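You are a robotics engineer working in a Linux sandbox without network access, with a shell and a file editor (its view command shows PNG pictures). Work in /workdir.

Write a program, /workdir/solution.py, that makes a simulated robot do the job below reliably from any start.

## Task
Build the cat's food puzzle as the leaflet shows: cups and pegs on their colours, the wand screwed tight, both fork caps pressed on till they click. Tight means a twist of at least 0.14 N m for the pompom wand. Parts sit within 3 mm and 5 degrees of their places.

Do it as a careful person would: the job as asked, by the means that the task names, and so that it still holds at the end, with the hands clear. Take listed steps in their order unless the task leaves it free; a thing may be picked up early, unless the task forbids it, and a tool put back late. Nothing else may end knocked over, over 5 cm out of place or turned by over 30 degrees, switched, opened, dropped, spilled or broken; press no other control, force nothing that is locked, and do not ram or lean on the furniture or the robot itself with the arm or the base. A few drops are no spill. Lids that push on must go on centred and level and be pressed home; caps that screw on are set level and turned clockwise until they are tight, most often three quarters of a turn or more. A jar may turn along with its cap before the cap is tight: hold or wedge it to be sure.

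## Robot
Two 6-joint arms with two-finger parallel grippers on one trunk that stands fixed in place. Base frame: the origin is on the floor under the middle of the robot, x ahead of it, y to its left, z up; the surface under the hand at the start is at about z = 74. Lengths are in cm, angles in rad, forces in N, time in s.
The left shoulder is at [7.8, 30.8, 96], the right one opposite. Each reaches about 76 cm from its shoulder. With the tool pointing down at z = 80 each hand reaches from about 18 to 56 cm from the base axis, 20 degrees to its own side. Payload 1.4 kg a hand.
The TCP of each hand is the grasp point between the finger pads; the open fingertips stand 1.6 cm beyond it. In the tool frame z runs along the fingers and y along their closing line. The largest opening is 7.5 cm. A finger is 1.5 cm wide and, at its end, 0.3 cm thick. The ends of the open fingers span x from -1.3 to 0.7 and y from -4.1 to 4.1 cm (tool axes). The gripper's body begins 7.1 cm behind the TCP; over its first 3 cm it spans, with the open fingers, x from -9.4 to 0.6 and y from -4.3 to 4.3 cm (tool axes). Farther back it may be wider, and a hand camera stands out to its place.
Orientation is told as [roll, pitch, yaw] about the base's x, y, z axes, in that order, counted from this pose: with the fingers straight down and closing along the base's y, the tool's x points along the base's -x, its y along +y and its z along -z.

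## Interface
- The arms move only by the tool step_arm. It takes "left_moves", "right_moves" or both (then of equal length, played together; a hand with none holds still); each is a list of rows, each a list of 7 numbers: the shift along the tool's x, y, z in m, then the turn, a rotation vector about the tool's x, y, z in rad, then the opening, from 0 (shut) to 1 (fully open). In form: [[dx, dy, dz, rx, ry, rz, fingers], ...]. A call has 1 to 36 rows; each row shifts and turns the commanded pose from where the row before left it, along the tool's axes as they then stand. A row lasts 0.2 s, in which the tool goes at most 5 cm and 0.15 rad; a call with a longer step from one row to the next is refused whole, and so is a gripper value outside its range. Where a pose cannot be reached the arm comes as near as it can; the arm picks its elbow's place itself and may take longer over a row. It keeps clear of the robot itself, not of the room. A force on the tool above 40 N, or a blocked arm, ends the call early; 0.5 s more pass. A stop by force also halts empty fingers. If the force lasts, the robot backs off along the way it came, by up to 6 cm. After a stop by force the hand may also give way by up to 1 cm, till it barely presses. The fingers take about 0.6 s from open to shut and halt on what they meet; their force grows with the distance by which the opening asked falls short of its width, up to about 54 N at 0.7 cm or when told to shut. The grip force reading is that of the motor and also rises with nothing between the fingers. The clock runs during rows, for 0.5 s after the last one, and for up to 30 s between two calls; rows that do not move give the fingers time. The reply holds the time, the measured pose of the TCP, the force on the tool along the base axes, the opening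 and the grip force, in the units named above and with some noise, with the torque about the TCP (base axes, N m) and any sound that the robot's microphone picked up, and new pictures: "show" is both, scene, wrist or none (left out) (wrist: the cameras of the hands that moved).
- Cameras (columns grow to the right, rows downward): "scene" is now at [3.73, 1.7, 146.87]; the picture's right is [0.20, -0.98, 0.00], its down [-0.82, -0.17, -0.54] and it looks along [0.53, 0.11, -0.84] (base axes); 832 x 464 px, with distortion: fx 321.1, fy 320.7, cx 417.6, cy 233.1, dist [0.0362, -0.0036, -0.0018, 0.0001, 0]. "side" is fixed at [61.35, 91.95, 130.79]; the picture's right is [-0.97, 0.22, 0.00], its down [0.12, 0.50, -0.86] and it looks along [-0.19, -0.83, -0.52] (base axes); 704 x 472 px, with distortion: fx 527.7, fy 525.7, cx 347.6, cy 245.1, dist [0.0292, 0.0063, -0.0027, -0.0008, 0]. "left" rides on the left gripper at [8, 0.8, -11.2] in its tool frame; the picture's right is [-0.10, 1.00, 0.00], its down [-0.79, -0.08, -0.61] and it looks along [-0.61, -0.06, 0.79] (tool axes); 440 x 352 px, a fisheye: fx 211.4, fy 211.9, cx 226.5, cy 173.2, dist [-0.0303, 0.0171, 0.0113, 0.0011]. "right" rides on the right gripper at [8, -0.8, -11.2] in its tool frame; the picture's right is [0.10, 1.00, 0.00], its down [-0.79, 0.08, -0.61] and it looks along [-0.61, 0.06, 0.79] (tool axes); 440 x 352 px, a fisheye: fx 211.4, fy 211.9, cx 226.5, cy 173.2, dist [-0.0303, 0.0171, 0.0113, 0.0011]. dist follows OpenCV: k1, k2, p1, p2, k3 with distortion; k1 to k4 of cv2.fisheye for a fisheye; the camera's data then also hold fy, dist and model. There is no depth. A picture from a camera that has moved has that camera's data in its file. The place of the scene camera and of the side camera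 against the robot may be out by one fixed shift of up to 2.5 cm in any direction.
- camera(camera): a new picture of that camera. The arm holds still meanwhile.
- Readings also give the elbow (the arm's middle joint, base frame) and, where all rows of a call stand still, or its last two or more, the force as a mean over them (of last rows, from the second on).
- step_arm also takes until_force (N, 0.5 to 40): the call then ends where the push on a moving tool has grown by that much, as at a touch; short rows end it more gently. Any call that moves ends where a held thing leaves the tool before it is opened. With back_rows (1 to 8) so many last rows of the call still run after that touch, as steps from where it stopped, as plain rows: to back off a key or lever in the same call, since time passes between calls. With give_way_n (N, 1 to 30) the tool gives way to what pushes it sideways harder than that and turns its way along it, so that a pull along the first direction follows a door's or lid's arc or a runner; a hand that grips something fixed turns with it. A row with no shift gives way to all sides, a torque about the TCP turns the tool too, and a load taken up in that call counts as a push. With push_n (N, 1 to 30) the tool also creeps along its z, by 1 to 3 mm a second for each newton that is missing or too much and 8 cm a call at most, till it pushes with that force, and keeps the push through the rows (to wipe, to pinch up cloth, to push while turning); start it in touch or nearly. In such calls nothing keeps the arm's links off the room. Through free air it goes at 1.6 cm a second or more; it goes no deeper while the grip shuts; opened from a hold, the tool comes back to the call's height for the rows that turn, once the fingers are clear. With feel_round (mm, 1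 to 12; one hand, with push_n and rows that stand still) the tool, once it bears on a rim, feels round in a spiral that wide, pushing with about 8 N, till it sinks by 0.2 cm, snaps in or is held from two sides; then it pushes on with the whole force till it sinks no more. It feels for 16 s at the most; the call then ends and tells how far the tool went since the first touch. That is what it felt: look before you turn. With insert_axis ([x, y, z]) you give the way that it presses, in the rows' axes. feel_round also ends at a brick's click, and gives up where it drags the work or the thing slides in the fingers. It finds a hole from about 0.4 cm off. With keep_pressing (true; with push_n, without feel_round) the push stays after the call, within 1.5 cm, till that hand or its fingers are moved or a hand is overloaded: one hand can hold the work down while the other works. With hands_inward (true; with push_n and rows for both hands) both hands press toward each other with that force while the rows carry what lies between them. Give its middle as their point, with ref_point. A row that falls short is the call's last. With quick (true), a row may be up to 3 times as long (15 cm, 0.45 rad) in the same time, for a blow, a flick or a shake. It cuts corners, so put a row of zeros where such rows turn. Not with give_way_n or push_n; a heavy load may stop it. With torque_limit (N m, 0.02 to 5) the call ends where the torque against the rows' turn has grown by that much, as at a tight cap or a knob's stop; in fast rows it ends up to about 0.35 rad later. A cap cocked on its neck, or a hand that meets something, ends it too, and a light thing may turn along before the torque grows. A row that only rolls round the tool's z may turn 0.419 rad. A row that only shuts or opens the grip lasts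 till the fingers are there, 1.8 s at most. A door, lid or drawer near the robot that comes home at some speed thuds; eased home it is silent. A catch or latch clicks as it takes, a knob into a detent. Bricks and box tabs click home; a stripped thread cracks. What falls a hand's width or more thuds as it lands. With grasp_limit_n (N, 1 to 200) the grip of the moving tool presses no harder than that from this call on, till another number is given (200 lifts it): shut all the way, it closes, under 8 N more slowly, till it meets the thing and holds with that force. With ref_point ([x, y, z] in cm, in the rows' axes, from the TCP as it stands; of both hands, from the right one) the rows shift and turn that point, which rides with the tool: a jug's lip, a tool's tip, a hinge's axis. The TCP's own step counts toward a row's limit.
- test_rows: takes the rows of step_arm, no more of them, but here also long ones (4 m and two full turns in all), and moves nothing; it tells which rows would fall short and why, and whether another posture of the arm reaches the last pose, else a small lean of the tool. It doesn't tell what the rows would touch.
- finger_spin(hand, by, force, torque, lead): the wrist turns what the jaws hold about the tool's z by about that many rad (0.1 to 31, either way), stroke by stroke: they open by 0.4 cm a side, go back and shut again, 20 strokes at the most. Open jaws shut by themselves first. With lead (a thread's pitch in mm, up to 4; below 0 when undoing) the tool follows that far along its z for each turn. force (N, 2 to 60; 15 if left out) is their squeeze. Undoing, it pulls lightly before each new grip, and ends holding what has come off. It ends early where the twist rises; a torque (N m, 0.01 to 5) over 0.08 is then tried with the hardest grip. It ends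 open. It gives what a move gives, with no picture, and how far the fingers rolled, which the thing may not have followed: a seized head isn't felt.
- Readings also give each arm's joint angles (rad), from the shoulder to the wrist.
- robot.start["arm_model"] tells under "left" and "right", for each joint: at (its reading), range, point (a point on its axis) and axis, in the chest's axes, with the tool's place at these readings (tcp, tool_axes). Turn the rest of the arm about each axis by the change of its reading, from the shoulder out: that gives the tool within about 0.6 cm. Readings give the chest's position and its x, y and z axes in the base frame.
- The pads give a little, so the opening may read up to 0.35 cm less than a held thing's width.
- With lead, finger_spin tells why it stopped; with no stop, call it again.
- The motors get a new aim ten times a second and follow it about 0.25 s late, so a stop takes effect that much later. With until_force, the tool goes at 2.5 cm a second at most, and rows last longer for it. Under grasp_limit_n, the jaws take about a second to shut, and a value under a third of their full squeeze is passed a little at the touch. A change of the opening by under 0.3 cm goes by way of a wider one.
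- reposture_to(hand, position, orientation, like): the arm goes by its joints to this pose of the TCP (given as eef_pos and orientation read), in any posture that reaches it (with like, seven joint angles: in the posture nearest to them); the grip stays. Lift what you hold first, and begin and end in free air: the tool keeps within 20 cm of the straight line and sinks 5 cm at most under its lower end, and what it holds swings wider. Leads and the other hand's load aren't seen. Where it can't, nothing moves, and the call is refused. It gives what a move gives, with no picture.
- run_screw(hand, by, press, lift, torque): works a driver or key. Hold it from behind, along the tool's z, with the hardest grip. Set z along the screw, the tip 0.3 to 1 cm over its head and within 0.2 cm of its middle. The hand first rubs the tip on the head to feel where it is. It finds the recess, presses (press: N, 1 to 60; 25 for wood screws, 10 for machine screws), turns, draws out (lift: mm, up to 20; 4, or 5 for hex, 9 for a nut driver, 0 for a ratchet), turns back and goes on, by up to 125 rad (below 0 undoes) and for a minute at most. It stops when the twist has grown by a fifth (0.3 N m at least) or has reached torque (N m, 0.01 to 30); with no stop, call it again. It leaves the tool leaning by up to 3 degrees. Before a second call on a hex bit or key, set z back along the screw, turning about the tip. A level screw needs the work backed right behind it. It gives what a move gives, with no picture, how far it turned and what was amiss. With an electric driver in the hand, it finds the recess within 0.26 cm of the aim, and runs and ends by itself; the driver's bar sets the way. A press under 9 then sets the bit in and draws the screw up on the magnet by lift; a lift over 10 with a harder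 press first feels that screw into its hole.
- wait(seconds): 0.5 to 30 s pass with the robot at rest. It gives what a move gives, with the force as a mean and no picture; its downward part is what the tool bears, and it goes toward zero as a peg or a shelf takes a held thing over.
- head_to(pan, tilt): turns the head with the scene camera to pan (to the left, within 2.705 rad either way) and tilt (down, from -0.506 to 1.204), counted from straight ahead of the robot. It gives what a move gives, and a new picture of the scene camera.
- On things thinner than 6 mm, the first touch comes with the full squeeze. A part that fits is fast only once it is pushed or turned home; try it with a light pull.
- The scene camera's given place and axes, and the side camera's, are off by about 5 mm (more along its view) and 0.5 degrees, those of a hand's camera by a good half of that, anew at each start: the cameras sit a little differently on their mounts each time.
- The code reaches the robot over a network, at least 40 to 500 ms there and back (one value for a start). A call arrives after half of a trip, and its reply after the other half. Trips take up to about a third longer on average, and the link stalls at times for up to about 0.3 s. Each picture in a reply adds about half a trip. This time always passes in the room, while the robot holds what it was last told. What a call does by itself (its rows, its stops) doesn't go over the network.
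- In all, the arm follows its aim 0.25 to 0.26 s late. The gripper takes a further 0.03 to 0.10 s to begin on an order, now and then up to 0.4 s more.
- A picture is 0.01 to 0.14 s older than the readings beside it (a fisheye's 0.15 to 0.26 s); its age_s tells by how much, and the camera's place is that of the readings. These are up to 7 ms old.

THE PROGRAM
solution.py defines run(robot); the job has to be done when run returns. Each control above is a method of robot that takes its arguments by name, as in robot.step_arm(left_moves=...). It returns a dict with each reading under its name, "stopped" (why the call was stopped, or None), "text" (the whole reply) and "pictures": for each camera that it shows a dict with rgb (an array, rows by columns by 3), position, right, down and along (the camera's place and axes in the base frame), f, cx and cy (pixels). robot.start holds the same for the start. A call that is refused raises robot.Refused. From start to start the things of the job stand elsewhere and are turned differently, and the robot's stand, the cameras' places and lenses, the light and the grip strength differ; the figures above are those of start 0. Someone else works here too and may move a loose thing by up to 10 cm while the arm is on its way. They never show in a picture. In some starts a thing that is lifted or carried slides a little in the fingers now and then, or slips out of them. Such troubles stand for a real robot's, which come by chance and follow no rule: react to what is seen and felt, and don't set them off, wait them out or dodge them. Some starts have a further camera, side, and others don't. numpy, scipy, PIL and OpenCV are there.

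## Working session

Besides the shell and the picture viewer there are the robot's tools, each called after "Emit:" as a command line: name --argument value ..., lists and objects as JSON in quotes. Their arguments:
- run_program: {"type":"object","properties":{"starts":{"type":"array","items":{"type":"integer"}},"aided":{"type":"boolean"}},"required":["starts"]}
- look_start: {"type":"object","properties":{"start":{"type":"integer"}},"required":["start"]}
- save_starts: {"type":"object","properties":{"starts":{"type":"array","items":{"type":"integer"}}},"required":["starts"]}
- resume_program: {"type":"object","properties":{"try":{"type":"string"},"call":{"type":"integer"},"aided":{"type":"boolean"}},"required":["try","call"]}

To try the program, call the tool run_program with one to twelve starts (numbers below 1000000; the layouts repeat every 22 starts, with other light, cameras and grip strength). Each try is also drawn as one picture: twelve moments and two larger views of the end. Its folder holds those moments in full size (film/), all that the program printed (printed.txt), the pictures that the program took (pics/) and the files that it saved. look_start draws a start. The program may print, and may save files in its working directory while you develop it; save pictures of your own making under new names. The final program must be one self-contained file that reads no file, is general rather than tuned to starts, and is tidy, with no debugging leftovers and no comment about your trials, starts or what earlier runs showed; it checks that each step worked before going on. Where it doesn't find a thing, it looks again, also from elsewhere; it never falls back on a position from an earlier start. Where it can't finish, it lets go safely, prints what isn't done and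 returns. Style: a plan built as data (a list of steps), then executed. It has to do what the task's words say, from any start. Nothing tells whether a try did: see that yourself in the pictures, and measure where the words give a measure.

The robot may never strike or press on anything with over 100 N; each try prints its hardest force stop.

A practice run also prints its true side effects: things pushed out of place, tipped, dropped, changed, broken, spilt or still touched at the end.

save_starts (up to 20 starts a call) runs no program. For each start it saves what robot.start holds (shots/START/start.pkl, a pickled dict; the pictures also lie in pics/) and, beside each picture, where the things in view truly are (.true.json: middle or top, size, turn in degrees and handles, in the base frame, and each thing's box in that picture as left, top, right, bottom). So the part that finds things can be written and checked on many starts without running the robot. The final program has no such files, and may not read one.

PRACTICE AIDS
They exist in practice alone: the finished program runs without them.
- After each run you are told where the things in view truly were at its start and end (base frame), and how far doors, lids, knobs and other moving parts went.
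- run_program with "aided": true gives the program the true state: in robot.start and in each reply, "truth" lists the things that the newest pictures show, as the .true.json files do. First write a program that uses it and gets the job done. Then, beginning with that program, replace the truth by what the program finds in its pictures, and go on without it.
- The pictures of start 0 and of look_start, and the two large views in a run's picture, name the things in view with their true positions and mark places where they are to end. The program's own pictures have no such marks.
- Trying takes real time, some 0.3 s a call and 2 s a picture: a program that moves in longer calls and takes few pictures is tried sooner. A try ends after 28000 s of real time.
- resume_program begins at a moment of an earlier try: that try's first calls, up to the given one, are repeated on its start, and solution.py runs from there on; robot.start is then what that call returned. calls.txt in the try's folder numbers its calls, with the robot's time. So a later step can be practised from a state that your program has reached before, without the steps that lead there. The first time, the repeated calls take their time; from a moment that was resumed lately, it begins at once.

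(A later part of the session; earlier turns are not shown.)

```bash
cd /workdir && cat src/f_plan.py
```

```text
# ----------------------------------------------------------------------------- grasps and routes

TIP, OPEN, LET_GO, WATCHING = 1.6, 7.5, 0.9, 1.0
LENS, LENS_TILT = np.array([8.0, 0.0, -11.1]), 0.66
SLENDER = ("wand", "fork", "fence", "short peg", "tall peg")


@functools.cache
def hand_balls(side, width):
    """The hand as balls (x, y, z, radius) in the tool's frame."""
    balls = []
    for z in np.arange(TIP - 0.1, -5.3, -0.5):
        thick = np.interp(-z, (-1.6, 0.5, 2.5, 4.4, 5.3), (0.3, 0.6, 1.3, 2.1, 2.9))
        back = np.interp(-z, (-1.6, 0.5, 2.5, 4.4, 5.3), (-0.6, -2.2, -3.8, -6.2, -7.4))
        r = min(0.3, thick / 4)
        balls += [(x, s * (width / 2 + y), z, r) for x in np.linspace(back + r, 0.65 - r, round(1.8 - 1.3 * back))
                  for y in (r, thick - r) for s in (-1, 1)]
    for z, half in ((-5.8, max(4.3, width / 2 + 3)), (-6.7, max(4.3, width / 2 + 3)), (-7.8, 4.3), (-9.4, 4.3)):
        balls += [(x, y, z, 0.5) for x in np.linspace(-8.9, 0.15, 11) for y in np.linspace(0.5 - half, half - 0.5, 10)
                  if z > -6 or abs(y) > half - 0.6 or abs(x + 4.4) > 4.4]
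    balls += [(-4.4, 0, z, 3.5) for z in (-11, -13.5, -16, -19)] + [(x, 0, -19.5, 4.0) for x in (-7.5, -10)]
    balls += [(x, 0.1 * x * SIDE[side], -12.5, 1.1) for x in (0, 1.7, 3.4, 5.1, 6.5)]
    camera = pose(ry(-LENS_TILT), (8.8, 0.8 * SIDE[side], -12.2))
    balls += [(*apply(camera, corner), 0.75) for corner in itertools.product((-0.7, 0.7), repeat=3)]
    return np.array(balls, float)


def placed(balls, T):
    return np.c_[apply(T, balls[:, :3]), balls[:, 3]]


def arm_balls(side, T):
    _, elbow, wrist = forward(side, joints(side, T)[0])
    return np.array([(*(wrist + (elbow - wrist) * t), 4.5) for t in np.linspace(0, 1, 7)])


def gaps(balls, things, most=2.5, floor=TABLE):
    """Each ball's least gap to the things or the floor."""
    least = np.minimum(most, balls[:, 2] - balls[:, 3] - floor)
    low, high = (balls[:, :3] - balls[:, 3:]).min(0), (balls[:, :3] + balls[:, 3:]).max(0)
    for thing in things:
        middle, within = thing.middle, thing.shape.radius + thing.berth + most
        if norm(middle - np.clip(middle, low, high)) < within:
            near = np.flatnonzero(np.linalg.norm(balls[:, :3] - middle, axis=1) - balls[:, 3] < within)
            if len(near):
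                gap = thing.shape.distance(apply(inv(thing.T), balls[near, :3])) - balls[near, 3] - thing.berth
                least[near] = np.minimum(least[near], gap)
    return least


def clearance(balls, things, most=2.5, floor=TABLE):
    return gaps(balls, things, most, floor).min()


def in_sight(points):
    """Whether points, given in the tool's frame, show well in the hand's camera, beside the fingers when these are nearly shut."""
    rays = unit(points - LENS)
    across, down, ahead = (rays @ ry(-LENS_TILT))[:, [1, 0, 2]].T
    return (abs(across) < 0.9 * ahead) & (abs(down) < 0.65 * ahead) & ((down > 0.2 * ahead) | (abs(across) > 0.42 * ahead - 0.5 * down))


@functools.cache
def watching_poses():
    """Poses of the tool from which its camera has the origin in sight, from all round."""
    poses = []
    for slope, far, aside, tilt, roll in np.random.default_rng(0).uniform((0.4, 14, -1.1, -0.2, -0.5), (1.25, 30, 1.1, 1.3, 0.5), (1100, 5)):
        R = tool_axes(aside, tilt) @ rz(roll)
        T = pose(R, -far * ry(slope)[:, 0] - R @ LENS)
        if in_sight(inv(T)[None, :3, 3])[0]:
            poses.append(T)
    return np.array([at(0, 0, 0, bearing * DEG) @ T for bearing in range(0, 360, 20) for T in poses])


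@dataclass(eq=False)
class Grasp:
    """The tool's pose in a part's frame, the width that it holds, how much wider it opens, and what speaks against it.

    across is the part's direction that the shutting fingers bring into line with theirs."""
    G: np.ndarray
    width: float
    play: float
    cost: float = 0.0
    across: np.ndarray = None


def fan(yaw, point, width, play, cost=0.0, tilts=(-30, -15, 0, 10, 20, 30, 37, 44, 50, 55, 60), back=0.5, spin=0, skew=0):
    """Grasps round one closing line. The point lies between the pads, by back nearer to their ends than the TCP."""
    across = rx(np.clip(spin, -30, 30) * DEG) @ tool_axes(yaw * DEG)[:, 1]
    return [Grasp(pose(rx(spin * DEG) @ tool_axes((yaw + skew) * DEG, t * DEG), point) @ at(0, 0, -back), width, play, cost, across)
            for t in tilts]


def grasps_for(kind):
    """The grasps for a part that stands upright."""
    def at_tips(point, width, play, back):
        return fan(0, point, width, play, 1.2 + 8 * (back - 1.1), (44, 50, 54, 57, 60, 63, 66), back)

    if kind == "wand":
        return fan(0, (0, 0, 11.5), 2.7, 1.8, tilts=(0, 10, 20, 30, 37, 44, 50, 55, 60), back=0.1)
    if kind == "fork":
        return fan(90, (0, 0, 4.7), 1.0, 1.6, 0.2) + fan(0, (0, 0, 5.4), 3.6, 1.4) + fan(0, (0, 0, 6.6), 3.6, 1.2, 0.6)
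    if kind == "fence":
        return [g for y in (0, -2.2, 2.2) for g in fan(90, (0, y, 2.9), 0.6, 1.4, 0.3 * abs(y))]
    if kind == "cup":
        return fan(0, (0, 0, 2.7), 4.1, 1.2)
    if kind == "lid":
        return fan(0, (0, 0, 2.5), 1.45, 1.6) + at_tips((0, 0, 2.7), 1.45, 1.6, 1.1)
    if kind == "cap":
        askew = [g for skew in (-25, 0, 25) for g in fan(90, (0, -1.1, 1.1), 1.6, 2.4, 2.0, (44, 50, 54), 1.0, skew=skew)]
        return fan(0, (0, 0, 1.7), 4.2, 1.2) + fan(90, (0, 0, 1.4), 1.6, 1.4, 0.3) + askew
    if kind == "drum":
        tilts = (-15, 0, 15, 30, 40, 48, 55)
        level = [g for x in (0, -2.6) for g in fan(0, (x, 0, 0), 4.9, 1.6, 0.3 * abs(x), tilts)]
        return level + [g for x in (0, -2.6) for spin in (-37, -30, 30, 37)
                        for g in fan(0, (x, 0, 0), 4.5, 1.2, 0.3 * abs(x) + 0.1 * abs(spin) - 2.5, tilts, 1.3, spin)]
    z = 3.3 if kind == "short peg" else 5.2
    return fan(0, (0, 0, z), 1.6, 1.4, back=0.2) + [g for back in (1.1, 1.35) for g in at_tips((0, 0, z + 0.6), 1.6, 1.6, back)]


def rescues_for(kind):
    """The further grasps for a part that has fallen."""
    def sideways(z, width, below, cost=0.5):
        """For a part that lies: the fingertips end so far below its middle."""
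        outs = [(s * t, s * (TIP * math.sin(t * DEG) + 0.6 * abs(math.cos(t * DEG)) - below))
                for t in (45, 52, 60, 75, 90, 105, 120, 135) for s in (-1, 1)]
        return [g for t, out in outs for g in fan(0, (-out, 0, z), width, 1.4, cost, (t,), 0)]

    def tipped(grasps, turn):
        M = turned(np.eye(4), np.array(turn) * DEG, SHAPES[kind].middle)
        return [Grasp(M @ g.G, g.width, g.play, g.cost + 0.3, M[:3, :3] @ g.across) for g in grasps]

    if kind == "wand":
        return sideways(4.5, 0.82, 1.0) + sideways(7.5, 0.82, 1.0, 1.0)
    if kind == "fork":
        return sideways(2.0, 3.6, 0.3) + sideways(4.7, 3.6, 0.3) + tipped(sideways(2.0, 1.0, 1.3) + sideways(4.5, 1.0, 1.3), (0, 0, 90))
    if kind == "fence":
        edgewise = [g for z in (-0.6, 2.2, 5.0) for g in sideways(z, 4.0, 0.15)]
        return tipped(edgewise, (90, 0, 0)) + tipped(grasps_for(kind), (0, 180, 0))
    if kind == "cup":
        return sideways(2.2, 4.1, 0.9) + sideways(0.8, 4.1, 0.9) + tipped(grasps_for(kind), (0, 180, 0))
    if kind == "lid":
        return fan(0, (0, 0, 0.87), 4.5, 1.4, 0.5, range(60, 301, 15), 0.7)
    if kind == "cap":
        flat = fan(0, (0, 0, 1.7), 4.2, 1.2) + fan(90, (0, 0, 1.4), 1.6, 1.4, 0.3)
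        return [g for turn in (90, 180, 270) for g in tipped(flat, (0, turn, 0))] + tipped(sideways(0.75, 1.6, 0.0), (0, 0, 90))
    if kind == "drum":
        return []
    height = SHAPES[kind].corners[:, 2].max()
    return sideways(height - 1.2, 1.6, 0.6) + sideways(1.8, 1.6, 0.6) + tipped(fan(0, (0, 0, height - 1.9), 1.6, 1.4), (0, 180, 0))


KINDS = [kind for kind in SHAPES if kind not in ("board", "holder", "leaflet")]
GRASPS = {kind: grasps_for(kind) for kind in KINDS}
RESCUES = {kind: rescues_for(kind) for kind in KINDS}


def way_out(tool):
    """The steepest direction in which open fingers can leave a part without brushing it."""
    return unit(UP - tool[:3, 1] * tool[2, 1])


@dataclass(eq=False)
class Seat:
    """A place for a part: its pose on the carrier (none: in the room) and how far it sinks on its way in.

    via holds the shifts and turns, in the seat's own frame, that the part goes through besides; it comes in at the first."""
    local: np.ndarray
    carrier: Thing = None
    depth: float = 0.0
    cost: float = 0.0
    via: tuple = ()

    @property
    def T(self):
        return self.local if self.carrier is None else self.carrier.T @ self.local

    def entry(self, turn):
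        return self.T @ self.via[0] @ turn if self.via else raised(self.T @ turn, self.depth + 0.35)


FEET = {"fork": (0.5, 1.8), "fence": (0.3, 4.2), "cap": (0.56, 1.87), "cup": 2.05, "lid": 1.75, "short peg": 0.46, "tall peg": 0.46}


@dataclass
class Hook:
    """A way into a seat with one corner of the part's foot ahead, in the seat's frame.

    The part is tilted for that corner to be lowest, lands short of the seat's wall and is drawn along pull."""
    corner: np.ndarray
    tilt: np.ndarray
    pull: np.ndarray
    short: np.ndarray

    @staticmethod
    def of(kind, direction, lean=1.0):
        half, d = np.r_[np.broadcast_to(FEET[kind], 2), 1], np.r_[direction, 0.0]
        pull = -d if kind == "cap" else d
        return Hook(half * d, np.cross(UP, lean * np.minimum(0.22 / half, 11 * DEG) * d), pull, np.minimum(0.7 * half, 0.4) * pull)

    def at(self, corner, lean=1.0):
        """The part's pose with its corner at a point."""
        return shifted(turned(np.eye(4), lean * self.tilt, self.corner), corner - self.corner)

    def poses(self, depth):
        """The poses before it lands and after it has been drawn."""
        return self.at(self.corner - self.short + (depth + 0.3) * UP), self.at(self.corner + 0.1 * self.pull + (depth - 0.25) * UP)


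def symmetries(kind, T):
    """The turns that leave a part at this pose as good as it is."""
    if kind in ROUND:
        return np.array([at(0, 0, 0, k * 10 * DEG) for k in range(36)])
    spins = range(-70, 71, 7) if kind == "drum" and T[2, 3] > TABLE + 6 else (0,)
    return np.array([pose(rz(yaw) @ rx(spin * DEG)) for yaw in (0, math.pi) for spin in spins])


class Choice:
    """The ways in which one hand can hold a part at one seat with given grasps. Obstacles are looked at only on demand."""

    def __init__(self, world, side, kind, seat, grasps, things):
        self.side, self.kind, self.grasps, self.things = side, kind, grasps, things
        self.offsets, self.play = world.errors(side)[:6], LET_GO if seat.depth else OPEN
        self.surface = seat.T[2, 3] + seat.depth if seat.depth else 0.0
        self.variants = seat.T @ symmetries(kind, seat.T)
        self.tools = self.variants[None] @ np.array([g.G for g in grasps])[:, None]
        self.via = [seat.T @ M @ inv(seat.T) for M in seat.via]
        self.strain = self.strains(np.eye(4))
        self.hindrance = np.full(self.strain.shape, np.nan)

    def strains(self, move):
        """How awkward each way is for the arm if the seat is first moved like this."""
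        tools = move @ self.tools
        spare = np.min([room(self.side, move @ M @ self.tools, self.offsets) for M in [np.eye(4), at(0, 0, 4.5)] + self.via], 0)
        lean, slant = np.arccos(np.clip(-tools[..., 2, 2], -1, 1)), abs(tools[..., 2, 1])
        askew = joints(self.side, tools)[0][..., 4:] - (math.pi / 2, 0)
        blind = np.maximum(0, self.surface + 4.5 - (tools @ (*LENS, 1))[..., 2])
        strain = 4 * np.exp(-np.maximum(spare, 0) / 1.2) + 0.6 * lean**2 + 0.1 * np.sum(askew**2, -1) + slant + 0.4 * blind
        return np.where((spare > 0.1) & (slant < 0.9), strain, np.inf)

    def bounds(self):
        return (self.strain + np.nan_to_num(self.hindrance, posinf=np.inf)).min(1)

    def best(self, extra=0.0, strain=None):
        """The least cost, given an extra cost for each grasp, with the indices of its grasp and its variant."""
        strain = (self.strain if strain is None else strain) + np.reshape(extra, (-1, 1))
        while True:
            costs = strain + np.nan_to_num(self.hindrance, posinf=np.inf)
            g, s = np.unravel_index(costs.argmin(), costs.shape)
            if np.isinf(costs[g, s]) or not np.isnan(self.hindrance[g, s]):
                return costs[g, s], g, s
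            grasp, tool = self.grasps[g], self.tools[g, s]
            hand = placed(hand_balls(self.side, round(grasp.width + min(grasp.play, self.play), 1)), tool)
            shut = placed(hand_balls(self.side, round(grasp.width, 1)), tool)
            if np.isfinite(self.strain[g, s]):
                hand = np.vstack([hand, arm_balls(self.side, tool)])
            swept = [hand + (*h * way_out(tool), 0) for h in (0, 1.5, 3.5, 6)] + [placed(shut, M) for M in self.via]
            gap = clearance(np.vstack(swept), self.things, 1.2)
            self.hindrance[g, s] = 3 * math.exp(-gap / 0.3) if gap > 0.08 else np.inf

    def ranked(self, extra):
        """The cost and the indices of each grasp's best way, the cheapest first."""
        extra = np.array(extra, float)
        while np.isfinite((found := self.best(extra))[0]):
            yield found
            extra[found[1]] = np.inf

    def variant(self, g):
        return self.variants[self.best(np.where(np.arange(len(self.grasps)) == g, 0, np.inf))[2]]


def is_free(world, seat, part):
    """Whether a part has room at a seat."""
    corners = apply(seat.T, part.shape.corners)
    others = [p for p in world.parts if p is not part and p.T is not None]
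    loose = [p for p in others if p.carrier is None and not upright(p.T)]
    return all(norm((p.T - seat.T)[:3, 3]) > 1.0 for p in others) and clearance(np.c_[corners, np.zeros(len(corners))], loose, floor=0) > 0


def free_spots(world, part):
    """Free places on the table, well apart, each with the room that is left round a part there."""
    spots = np.array([(x, y, TABLE + 1) for x in range(27, 62, 3) for y in range(-42, 52, 3)], float)
    rooms = np.min([t.shape.distance(apply(inv(t.T), spots)) for t in world.things(without=[part])], 0) - min(part.shape.radius, 5.5)
    taken = []
    for i in np.argsort(abs(spots[:, 1]) - 5 * np.minimum(rooms, 4)):
        if rooms[i] > 1.5 and all(norm(spots[i, :2] - p) > 8 for p, _ in taken) and len(taken) < 16:
            taken.append((spots[i, :2], rooms[i]))
    return taken


def resting_places(world, part):
    """Where a part can be put down on its way: free holes and slots, and free parts of the table."""
    seats = [Seat(T, world.holder, HOLDER_TOP - T[2, 3], 1.0) for T in HOLDER_PLACES.get(part.kind.replace("short", "tall"), ())]
    if "peg" in part.kind:
        seats += [Seat(at(*p, SUNK), world.board, 1.2, 1.0) for holes in PEG_HOLES.values() for p in holes]
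    if part.kind in ("fork", "fence"):
        seats += [Seat(at(*p, SUNK), world.board, 1.2, 1.0) for p in (FORK_SLOTS if part.kind == "fork" else FENCE_SLOTS)]
    topples, yaws = part.kind in SLENDER, (0,) if part.kind in ROUND else range(0, 180, 30)
    return [seat for seat in seats if is_free(world, seat, part)] + [
        Seat(standing(part.kind, *spot, yaw * DEG), cost=1.0 + 4 * topples + 3 / free) for spot, free in free_spots(world, part) for yaw in yaws]


@functools.cache
def meeting_poses(side):
    """Poses in which a hand may hold out a part for the other."""
    samples = np.random.default_rng(0).uniform((28, -10, 87, -0.6, 0, -2), (48, 10, 100, 2.0, 1.9, 2), (2500, 6))
    poses = np.array([pose(tool_axes(-SIDE[side] * yaw, tilt) @ rz(roll), (x, y, z)) for x, y, z, yaw, tilt, roll in samples])
    return poses[np.minimum(room(side, poses, np.zeros(6)), room(side, poses @ at(0, 0, -5), np.zeros(6))) > 3]


@dataclass
class Meeting:
    """A hand-over: the part's pose, the grasp of the hand that takes it with the turn that it refers to, and where the part goes next."""
    T: np.ndarray
    grasp: Grasp
    turn: np.ndarray
    seat: Seat


def place_to_meet(world, part, side, hold, tool, width):
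    """Where one hand can hold out a part for the other to take it with the tool at this pose on it: the cost and the part's pose."""
    other, things = OTHER[side], world.obstacles(without=[part])
    givers = meeting_poses(side)
    takers = givers @ inv(hold.G) @ tool
    spare = np.min([room(other, takers @ at(0, 0, -back), world.errors(other)[:6]) for back in (0, 6)], 0)
    apart = np.linalg.norm(((givers - takers) @ (-4.4, 0, -24, 1))[:, :2], axis=1)
    costs = 3 * np.exp(-spare / 3) + 0.04 * (givers[:, 2, 3] - 87) + 3 * np.exp(-(apart - 14) / 5)
    for i in np.argsort(np.where(spare > 1.5, costs, np.inf))[:min(12, np.sum(spare > 1.5))]:
        giver = np.r_[placed(hand_balls(side, round(hold.width + 1.5, 1)), givers[i]), arm_balls(side, givers[i])]
        taker = np.r_[placed(hand_balls(other, round(width, 1)), takers[i]), arm_balls(other, takers[i])]
        limbs = [whole_arm(s, T, width)[-2:] for s, T in ((other, takers[i]), (side, givers[i]))]
        if clearance(np.r_[giver, taker], things, 3.5) > 3 and min(clearance(giver, limbs[0]), clearance(taker, limbs[1])) > 0.5:
            return costs[i], givers[i] @ inv(hold.G)
    return np.inf, None


def best_meeting(world, part, side, holds, seats):
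    """The cheapest hand-over from a hand with one of the holds, each a cost and a grasp, on the way to one of the seats.

    Returns the cost, the hold's grasp and the meeting."""
    other, grasps, things, best = OTHER[side], GRASPS[part.kind], world.obstacles(without=[part]), (np.inf, None, None)
    takes = [(cost + seat.cost, grasps[g], seat) for seat in seats
             for cost, g, _ in itertools.islice(Choice(world, other, part.kind, seat, grasps, things).ranked([g.cost for g in grasps]), 14)]
    takes = {grasp: (cost, grasp, seat) for cost, grasp, seat in sorted(takes, key=lambda entry: -entry[0])}.values()
    for (first, hold), (second, grasp, seat) in sorted(itertools.product(holds, takes), key=lambda pair: pair[0][0] + pair[1][0]):
        if first + second + 0.8 > best[0]:
            break
        width = grasp.width + grasp.play + 0.6
        giver = whole_hand(hold.G, hold.width, 0.0)
        leaving = [t for back in (0, 2.5) for t in whole_hand(hold.G @ at(0, 0, -back), hold.width + 1.2, 0.0)]
        for turn in symmetries(part.kind, np.eye(4))[::3 if part.kind in ROUND else 1]:
            tool = turn @ grasp.G
            gap = clearance(placed(hand_balls(other, round(grasp.width, 1)), tool), leaving, 1.2, -np.inf)
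            if gap > 0.25:
                coming = np.vstack([placed(hand_balls(other, round(width, 1)), tool @ at(0, 0, -back)) for back in (0, 2.5, 5)])
                gap = min(gap, clearance(coming, giver, 1.2, -np.inf))
            if gap > 0.25 and first + second + 3 * math.exp(-gap / 0.4) < best[0]:
                cost, T = place_to_meet(world, part, side, hold, tool, width)
                best = min(best, (first + second + 3 * math.exp(-gap / 0.4) + cost, hold, Meeting(T, grasp, turn, seat)), key=lambda entry: entry[0])
    return best


@dataclass
class Leg:
    """One carry: the hand, its grasp, the turn of the part's frame that the grasp refers to, where the part goes and whether it changes hands."""
    side: str
    grasp: Grasp
    turn: np.ndarray
    seat: Seat
    handed: bool = False


def grasps_of(part):
    return GRASPS[part.kind] + ([] if upright(part.T) else RESCUES[part.kind])


def route_by_hand_over(world, part, goal, shunned):
    """The cheapest way to bring a part to its seat, or else to a resting place, with a change of hands: its cost and its leg."""
    grasps, things, holds, best = grasps_of(part), world.obstacles(without=[part]), {}, (np.inf, [])
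    for side in SIDE:
        choice = Choice(world, side, part.kind, Seat(part.T), grasps, things)
        ways = itertools.islice(choice.ranked([g.cost + 2 * shunned.count((side, g)) for g in grasps]), 14)
        holds[side] = {grasps[g]: (cost, inv(part.T) @ choice.variants[s]) for cost, g, s in ways}
    for fee, seats in ((4.0, lambda: [goal]), (7.0, lambda: [] if upright(part.T) else resting_places(world, part)[:24])):
        for side in SIDE:
            if holds[side] and fee + 2 < best[0]:
                cost, grasp, meeting = best_meeting(world, part, side, [(c, g) for g, (c, _) in holds[side].items()], seats())
                if fee + cost < best[0]:
                    best = (fee + cost, [Leg(side, grasp, holds[side][grasp][1], meeting.seat, True)])
    return best


def route(world, part, goal, shunned=(), carries=(1, 2, 3)):
    """The cheapest way to bring a part to its seat in so many carries: its cost and its legs."""
    grasps, things = grasps_of(part), world.obstacles(without=[part])
    seats, choices = [Seat(part.T), goal], []
    penalty = np.array([[g.cost + 2 * shunned.count((side, g)) for g in grasps] for side in SIDE]).ravel()
    best = (np.inf, [])
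    for count in carries:
        if best[0] < 3.0 * count - 1:
            break
        if count > 1 and len(seats) == 2:
            seats += resting_places(world, part)
        choices += [[Choice(world, side, part.kind, seat, grasps, things) for side in SIDE] for seat in seats[len(choices):]]
        table = np.array([np.concatenate([c.bounds() for c in pair]) for pair in choices])
        stay = np.array([np.inf, np.inf] + [seat.cost for seat in seats[2:]])
        while True:
            first, last = (table + table[0] + penalty).min(1) + stay, (table + table[1] + penalty).min(1) + stay
            if count == 1:
                stops = []
            elif count == 2:
                stops = [np.argmin(first + last - np.where(np.isinf(stay), 0, stay))]
            else:
                a, b = np.argsort(first)[:30], np.argsort(last)[:30]
                middle = (table[a, None] + table[b] + penalty).min(2)
                i, j = np.unravel_index((first[a, None] + last[b] + middle).argmin(), middle.shape)
                stops = [a[i], b[j]]
            path, total, legs, before = [0, *stops, 1], stay[stops].sum(), [], table.copy()
            for start, end in zip(path, path[1:]):
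                costs = before[start] + before[end] + penalty
                total += costs.min()
                hand, g = divmod(costs.argmin(), len(grasps))
                for node in (end, start):
                    variant = choices[node][hand].variant(g)
                    table[node, costs.argmin()] = choices[node][hand].bounds()[g]
                legs.append(Leg(list(SIDE)[hand], grasps[g], inv(seats[start].T) @ variant, seats[end]))
            if total >= best[0]:
                break
            if np.array_equal(table, before):
                best = (total, legs)
                break
    return best


# ----------------------------------------------------------------------------- where the board should lie

BOARD_GYRATION = 10.5
PINCHES = [Seat(at(u, -9.6, BOARD_TOP + 0.15, math.pi)) for u, _ in CUP_WELLS.values()]
PINCH_GRASPS = [Grasp(pose(tool_axes(0, t * DEG)) @ at(0, 0, -0.5), 1.8, 1.8) for t in (0, 10, 20, 30)]


def dragged(T, point, shift, steps=8):
    """The poses that a sliding board goes through when one of its points is pulled straight by shift."""
    way = [T]
    for _ in range(steps):
        lever, d = way[-1][:3, :3] @ point * (1, 1, 0), np.r_[shift / steps, 0]
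        turn = np.cross(lever, d) / (BOARD_GYRATION**2 + lever @ lever)
        way.append(shifted(turned(way[-1], turn, apply(way[-1], point)), d))
    return way


def sweeps_clear(world, way):
    """Whether the board can slide through these poses without meeting anything."""
    board = world.board
    others = [t for t in world.obstacles(without=[board]) if t.carrier is not board]
    corners = np.concatenate([apply(t.T, s.points[::3]) for t in others for s in t.shape.solids])
    corners = corners[corners[:, 2] < TABLE + BOARD_TOP] * (1, 1, 0) + (0, 0, TABLE - 1)
    gaps = [np.max(abs(apply(inv(T), corners)[:, :2]) - (16, 10.5), 1) for T in way]
    edges = np.concatenate([apply(T, board.shape.corners) for T in way])
    return edges[:, 0].min() > 20 and np.all(np.array(gaps) > np.minimum(gaps[0] - 0.15, np.linspace(0.8, 1.8, len(way))[:, None]))


def best_drag(world, jobs):
    """How to drag the board so that the jobs, each a part's kind with its alternative seats, get easier.

    Returns the hand, the tool's pose in the board's frame and the board's way, or nothing if it had best stay."""
    board, things, rows = world.board, [world.board, TRUNK], []
    for kind, seats in jobs:
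        grasps = GRASPS[kind]
        fetch = np.min([[Choice(world, side, kind, Seat(p.T), grasps, [TRUNK]).bounds() for side in SIDE] for p in world.parts if p.kind == kind], 0)
        extra = np.minimum(fetch - fetch.min(), 4.0 if kind in ("fence", "wand") else 1.0) if np.isfinite(fetch.min()) else np.zeros(fetch.shape)
        rows.append([(Choice(world, side, kind, seat, grasps, things), e + [g.cost for g in grasps]) for side, e in zip(SIDE, extra) for seat in seats])
        things = things + [Thing(kind, SHAPES[kind], "wood", seats[0].T)]

    def burden(T):
        move = T @ inv(board.T)
        return sum(min(15, *(choice.best(extra, choice.strains(move))[0] for choice, extra in row)) ** 1.3 for row in rows)

    options = [(burden(board.T) - 2.5, None)]
    for pinch in PINCHES:
        for length, direction in itertools.product((3, 5, 7.5, 10, 13), circle(1, 12)):
            way = dragged(board.T, pinch.local[:3, 3], length * direction)
            if sweeps_clear(world, way):
                moved = between(board.T, way[-1])
                options.append((burden(way[-1]) + 0.3 * norm(moved[3:]) + 0.05 * abs(moved[2]) / DEG, (pinch, way)))
    for _, drag in sorted(options, key=lambda entry: entry[0]):
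        if drag is None:
            break
        pinch, way = drag
        via = [inv(board.T @ pinch.local) @ T @ pinch.local for T in way[2::2]]
        seat, near = Seat(pinch.local, board, via=via), world.obstacles(without=[board])
        choices = [Choice(world, side, "board", seat, PINCH_GRASPS, near) for side in SIDE]
        (cost, g, s), choice = min(((c.best(), c) for c in choices), key=lambda entry: entry[0][0])
        if cost < 3.5:
            return choice.side, inv(board.T) @ choice.tools[g, s], way
```

```bash
cd /workdir && cat dev/ins.py; python3 dev/ins.py 031 | cut -c1-170 | head -150
```

```text
import sys,re,glob,collections
# ins.py RUN : insertion attempts per kind
rows=collections.defaultdict(list)
for f in sorted(glob.glob(f'/workdir/runs/{sys.argv[1]}_start*/say.txt')):
    st=f.split('_start')[1].split('/')[0]; kind=None; cur=None; w=''
    for l in open(f):
        m=re.match(r'\s*(\d+)\s+\d+s\s+(.*)',l)
        if not m: continue
        n,t=m.groups()
        if t.startswith('pick '): kind=t[5:].strip()
        if t.startswith('= picked') or t.startswith('picked'): w=re.search(r' w ([\d.]+)',t).group(1)
        if t.startswith(('press_in ','clip_on ')):
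            cur=[f"{st}:{n} t{t.split()[2]} w{float(w):.1f} "]; rows[kind].append(cur)
        if cur is None: continue
        if t.startswith('= ask_to_watch'): cur.append('-' if 'NONE' in t else str(min(9,int(float(t.split()[5])*10))))
        if t.startswith('= sink_straight'): cur.append('S' if 'True' in t else 's')
        if t.startswith('= feel_in'): cur.append('F' if 'True' in t else 'f')
        if t.startswith('hook_in'): cur.append('h')
        if t.startswith('let_go') or t.startswith('tighten'): cur.append('*'); cur=None
        elif t.startswith('recover'): cur.append('!'+t.split(': ',1)[1].split()[-1]); cur=None
for k,v in rows.items():
    if len(sys.argv)>2 and k not in sys.argv[2:]: continue
    print('##',k,len(v),'first-try',sum(re.fullmatch(r'[\d-]?[Sh][\d-]?\*',''.join(c[1:])) is not None for c in v))
    print('; '.join(''.join(c) for c in v))
## wand 14 first-try 7
45:90 t37 w2.6 7S*; 46:46 t59 w2.6 6s6S*; 47:77 t37 w2.6 7S*; 47:194 t30 w2.6 7; 47:197 t18 w2.6 6!way; 48:54 t20 w2.6 7s6S*; 49:89 t55 w2.6 8S*; 50:24 t55 w2.6 6s6S*; 51
## fork 37 first-try 16
45:206 t50 w3.5 8S*; 45:235 t60 w0.9 7!place; 45:242 t59 w0.9 -s-sh-h-h-!place; 45:315 t58 w0.9 -s-sh-h-h-!place; 45:490 t60 w0.9 8S*; 46:326 t30 w0.9 -s-Sh-h-h-!place; 4
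## drum 13 first-try 9
45:518 t24 w4.3 -S*; 46:518 t33 w4.9 6S*; 47:378 t48 w4.9 5S5S5F*; 48:332 t31 w4.3 9S*; 49:261 t33 w4.9 -S*; 50:283 t15 w4.9 8S*; 51:281 t21 w5.0 !way; 51:318 t42 w4.9 7S
## cap 24 first-try 15
45:550 t50 w4.1 h4*; 45:580 t44 w4.1 h8*; 47:449 t0 w4.1 h7*; 47:484 t10 w4.1 h3!place; 48:363 t20 w4.1 h8*; 48:407 t30 w4.1 h8*; 49:292 t30 w4.1 h8*; 50:314 t37 w4.1 h8;
## short peg 36 first-try 19
45:607 t30 w1.4 7S*; 45:637 t30 w1.5 7S*; 46:551 t37 w1.5 5S*; 46:582 t54 w1.4 8S*; 48:431 t50 w1.4 4S5; 48:459 t51 w1.4 5S5; 48:484 t52 w1.4 5S5; 48:515 t45 w1.4 6S*; 48
## tall peg 24 first-try 23
45:668 t44 w1.4 8S*; 46:612 t50 w1.5 4S*; 46:639 t44 w1.5 8S*; 46:670 t44 w1.4 8S*; 48:587 t30 w1.4 8S*; 48:618 t37 w1.5 8S*; 48:645 t44 w1.4 8S*; 49:384 t30 w1.5 7S*; 49
## fence 15 first-try 5
46:698 t44 w0.5 8S*; 46:723 t37 w0.5 7S*; 46:751 t30 w0.5 8s8S*; 49:469 t44 w0.5 8S*; 49:496 t20 w0.5 8s8S*; 49:542 t30 w0.5 8s8Sh9h9*; 50:577 t30 w0.5 7s7sh8*; 50:635 t4
## cup 4 first-try 3
46:799 t0 w4.0 7S*; 49:628 t0 w4.0 5s8S*; 49:681 t0 w4.1 5S*; 49:709 t0 w4.0 2S*
## lid 1 first-try 0
49:741 t10 w1.3 8
```

```bash
cd /workdir && ls runs | tail -8; grep -h BENCH runs/036*/say.txt | cut -c1-220; cat dev/hook.py; cat dev/ed.py
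```

```text
031_start58
032_start49
033_start49
034_start49
035_start49
036_start54
f_start13
f_start4
  40  144s   BENCH plain IN  [ 0.1 -0.1] 0.3 [0.0 -0.1 0.3]d [-0.3 0.9 7.0]mm F-1 4 5s 
  47  152s   BENCH plain IN  [ 0.1 -0.5] 0.1 [0.3 0.1 0.3]d [-0.4 0.3 8.0]mm F0 5 6s 
  57  164s   BENCH plain IN  [1.2 0.9] -0.3 [0.1 0.0 -0.3]d [0.7 1.1 7.2]mm F1 8 9s 
  65  173s   BENCH plain IN  [-1.1 -0.6] 0.0 [-0.1 -0.2 -0.1]d [-1.2 -0.6 7.1]mm F-0 6 7s 
  79  191s   BENCH plain out [-2.1 -0.2] -0.5 [-0.1 0.1 -0.1]d [-1.8 0.1 10.1]mm F10 10 13s 
  89  203s   BENCH plain out [-0.7 -0.5] -0.1 [0.2 0.2 -0.0]d [-1.1 1.0 10.8]mm F9 8 9s 
  99  223s   BENCH flat IN  [ 0.1 -0.1] 0.3 [-0.9 -0.1 0.2]d [-0.5 -1.0 5.8]mm F-1 6 15s -5.2/9.7 -3.6/8.4(7) -1.3/8.0(1) -0.9/5.2(-1)
 106  236s   BENCH flat IN  [ 0.1 -0.5] 0.1 [-0.2 0.3 0.1]d [-0.2 -1.2 4.9]mm F0 5 10s -3.4/9.2 -1.0/8.8(6) -0.7/4.8(0)
 114  252s   BENCH flat IN  [1.2 0.9] -0.3 [-1.2 0.1 -0.3]d [-0.8 -0.7 2.1]mm F-0 6 14s -1.5/9.9 -0.8/8.8(6) 0.1/8.4(5) -1.6/1.2(-0)
 123  272s   BENCH flat IN  [-1.1 -0.6] 0.0 [-0.8 -0.1 0.2]d [-0.8 -0.6 5.2]mm F0 7 17s -4.3/10.1 -2.6/9.6(1) -2.5/9.0(1) 0.1/7.5(-2) -0.1/4.6(0)
 135  301s   BENCH flat out [-2.1 -0.2] -0.5 [0.3 0.9 -0.8]d [-4.6 6.1 11.0]mm F2 8 24s -3.4/10.9 -2.2/11.1(3) 0.7/10.8(3) 1.5/10.6(2) 2.9/11.0(2) 4.5/11.0(2) 6.3/11.2(2)
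 143  315s   BENCH flat IN  [-0.7 -0.5] -0.1 [-0.2 -0.1 -0.4]d [0.4 -0.9 2.5]mm F-1 6 12s -2.0/10.3 -0.4/7.7(-0) -0.4/2.3(-1)
 151  331s   BENCH tilt IN  [ 0.1 -0.1] 0.3 [-1.6 0.2 0.2]d [1.4 -0.1 6.0]mm F-1 4 10s -5.4/10.1 0.4/7.6(-0) 0.0/4.8(-1)
 161  347s   BENCH tilt IN  [ 0.1 -0.5] 0.1 [-1.4 -0.1 -0.1]d [1.0 0.1 6.2]mm F-0 8 14s -3.7/9.2 1.5/7.3(0) 0.6/5.2(-0)
 167  359s   BENCH tilt IN  [1.2 0.9] -0.3 [-1.6 0.4 -0.5]d [1.4 1.0 5.5]mm F-0 4 9s -2.5/9.8 0.1/7.2(-0) 0.1/4.3(-0)
 176  381s   BENCH tilt IN  [-1.1 -0.6] 0.0 [-0.3 -0.3 0.1]d [0.3 -0.2 4.9]mm F1 7 19s -4.3/10.0 0.6/9.8(0) 0.6/9.1(0) 1.0/8.2(0) 0.5/7.3(-0) 0.3/4.7(1)
 188  410s   BENCH tilt out [-2.1 -0.2] -0.5 [0.4 0.8 -0.8]d [-4.1 3.1 12.2]mm F5 8 24s -1.8/11.6 2.0/11.5(2) 1.9/11.7(1) 2.0/11.4(3) 1.3/11.5(4) 1.5/11.7(5) 3.3/12.5(5)
 198  435s   BENCH tilt IN  [-0.7 -0.5] -0.1 [-0.5 -0.0 -0.2]d [-0.4 0.5 5.0]mm F-1 8 23s -3.5/10.7 1.3/10.1(-0) 1.1/8.4(-1) 0.7/7.4(-0) 0.5/6.4(-1) 0.1/5.7(-0) 1.0/4.6(-1)
 204  461s   BENCH feel IN  [ 0.1 -0.1] 0.3 [4.1 -1.7 0.3]d [-3.2 4.2 7.2]mm F8 2 20s 
 212  489s   BENCH feel IN  [ 0.1 -0.5] 0.1 [0.9 -0.6 -0.6]d [-2.2 -1.2 -2.2]mm F8 1 20s 
 221  504s   BENCH feel IN  [1.2 0.9] -0.3 [0.1 -0.3 -0.2]d [0.6 -0.4 -0.5]mm F4 2 5s 
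 230  534s   BENCH feel IN  [-1.1 -0.6] 0.0 [0.9 -1.0 -0.7]d [-2.2 -1.3 -2.6]mm F8 2 21s 
 239  563s   BENCH feel out [-2.1 -0.2] -0.5 [2.4 0.6 -1.0]d [-5.6 -0.2 11.8]mm F8 2 20s 
 248  592s   BENCH feel IN  [-0.7 -0.5] -0.1 [0.7 -1.2 -0.7]d [-2.8 -0.9 -2.9]mm F8 2 21s 
# ======== DEV HOOK
import pickle,time,base64,zlib,traceback,os,io
np.set_printoptions(precision=2,suppress=True,linewidth=200)
G_=globals(); ST={'n':0,'t':0,'depth':0,'cpu':time.process_time(),'wall':time.time()}; BLOB=None; ONLY=None; CAP=2700
ROBOT=[*FINGERS.values(),*KNUCKLES.values(),PALM,WRIST,LIMB]
def say(*a):
    with open('say.txt','a') as f: print('%4d %4.0fs'%(ST['n'],ST['t']),' '*ST['depth'],*a,file=f)
def tw(t): return '[%s]d [%s]mm'%(' '.join('%.1f'%x for x in t[:3]/DEG),' '.join('%.1f'%x for x in t[3:]*10))
def ps(T): return 'None' if T is None else '(%.1f %.1f %.1f y%.0f l%.0f)'%(*T[:3,3],heading(T)/DEG,math.acos(np.clip(T[2,2],-1,1))/DEG)
class Spy:
    def __init__(s,robot): s.r=robot; s.start=robot.start; s.Refused=robot.Refused
    def __getattr__(s,name):
        def call(**kw):
            if time.time()-ST['wall']>CAP: raise TimeoutError('wall cap')
            try: r=getattr(s.r,name)(**kw)
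            except s.Refused as e: say('REFUSED',name,e); raise
            ST['n']+=1; ST['t']=r.get('time_s',ST['t'])
            odd=[l for l in r.get('text','').split('\n') if l and not any(k in l for k in ('time_s','_eef_pos','_orientation','_force:','mean force','_wrist_torque','_grip_width','_joint angles','_elbow','joints allow','chest ','head pan','stops so far','every row is'))]
            if odd: say('~',name,*[o[:230] for o in odd])
            return r
        return call
def draw(view,things,centre,r=70,scale=3,among=None):
    im=cv2.resize(view.rgb,None,fx=scale,fy=scale,interpolation=cv2.INTER_CUBIC)
    for t in things:
        if t.T is None: continue
        l=match(outline(view,t,among or things),2)
        if not len(l.points): continue
        for p,o in zip(view.project(apply(t.T,l.points)),l.agreeing()): cv2.circle(im,(int(round(((p[0]+.5)*scale-.5)*8)),int(round(((p[1]+.5)*scale-.5)*8))),8,(0,255,0) if o else (255,0,255),-1,cv2.LINE_AA,3)
    if r:
        im=cv2.copyMakeBorder(im,900,900,900,900,0); x,y=(np.clip(view.project(centre),0,view.size)*scale+900).astype(int); im=im[y-r*scale:y+r*scale,x-r*scale:x+r*scale]
    return np.ascontiguousarray(im[::-1,::-1] if view.fisheye else im)
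def overlay(views,things,centre,name,r=70,scale=3):
    name='%04d_%s'%(ST['n'],name.replace(' ','_'))
    im=np.hstack([draw(v,things,centre,r,scale,ST['cell'].world.things()) for v in views])
    cv2.putText(im,name,(3,14),0,0.5,(255,255,0)); os.makedirs('o',exist_ok=True); cv2.imwrite('o/%s.jpg'%name,im[...,::-1])
def status(arm,tag=''):
    r=arm.reply; s=arm.side
    say(tag,'lag',arm.lag()*10,'F',r[s+'_force'],'Tq',r[s+'_wrist_torque'],'w',arm.width,r[s+'_finger_force'],'STOP' if r['stopped'] else '')
def consts():
    C={('c',k):v for k,v in G_.items() if isinstance(v,type) and k in('Cell','World','Arm','Thing','Seat','Leg','Grasp','Place','Hook','Meeting')}
    C.update({('s',k):v for k,v in SHAPES.items()}); C.update({('g',k,i):g for k,v in GRASPS.items() for i,g in enumerate(v)})
    C.update({('r',k,i):g for k,v in RESCUES.items() for i,g in enumerate(v)})
    C.update({('p',i,j):p for i,s in enumerate(PLAN) for j,p in enumerate(s.places)}); return C
def dump(cell,name):
    C={id(v):k for k,v in consts().items()}; C[id(cell.robot)]=('robot',)
    for a in cell.arms.values(): C[id(a.reply)]=('reply',)
    for a in cell.arms.values():
        if a.picture is not None: C[id(a.picture)]=('none',)
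    class P(pickle.Pickler):
        def persistent_id(s,o): return C.get(id(o))
    os.makedirs(name,exist_ok=True)
    with open(name+'/%04d.pkl'%ST['n'],'wb') as f: P(f).dump((ST['n'],cell))
def restore(robot,blob):
    C=consts(); C['robot',]=robot; C['reply',]=robot.start; C['none',]=None
    class U(pickle.Unpickler):
        def persistent_load(s,k): return C.get(k)
    ST['n'],cell=U(io.BytesIO(blob)).load(); return cell
def trace(name,before=None,after=None,owner=None):
    f=G_[name] if owner is None else getattr(owner,name)
    def g(*a,**k):
        if before: 
            m=before(*a,**k)
            if m is not None: say(name,m)
        ST['depth']+=1
        try: r=f(*a,**k)
        finally: ST['depth']-=1
        if after:
            m=after(r,*a,**k)
            if m is not None: say('=',name,m)
        return r
    if owner is None:
        G_[name]=g
        for s in PLAN:
            if s.fasten is f: s.fasten=g
    else: setattr(owner,name,g)
def gname(g): 
    k,i=next(((k,v.index(g)) for k,v in [*GRASPS.items(),*RESCUES.items()] if g in v),(0,-1)); return 'g%d t%.0f w%.1f'%(i,math.acos(-g.G[2,2])/DEG,g.width)
def sname(s): return '%s%s'%('table' if s.carrier is None else s.carrier.kind,ps(s.local))
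def layout(w): return '\n'.join('      %s %s %s %s'%(t.kind,t.colour,ps(t.T),'F' if t.fitted else '' if t.carrier is None else t.carrier.kind) for t in [w.board,w.holder,w.leaflet]+w.parts)
def sub(p,a,b,n=1):
    p=next(__import__('glob').iglob('/workdir/src/%s_*.py'%p)) if len(p)==1 else p
    s=open(p).read(); assert s.count(a)>=1,(p,a); assert n==0 or s.count(a)==n,(p,a,s.count(a)); open(p,'w').write(s.replace(a,b))
def span(p,a,b,new):
    p=next(__import__('glob').iglob('/workdir/src/%s_*.py'%p)) if len(p)==1 else p
    s=open(p).read(); i=s.index(a); j=len(s) if b is None else s.index(b,i+1); open(p,'w').write(s[:i]+new+s[j:])
```

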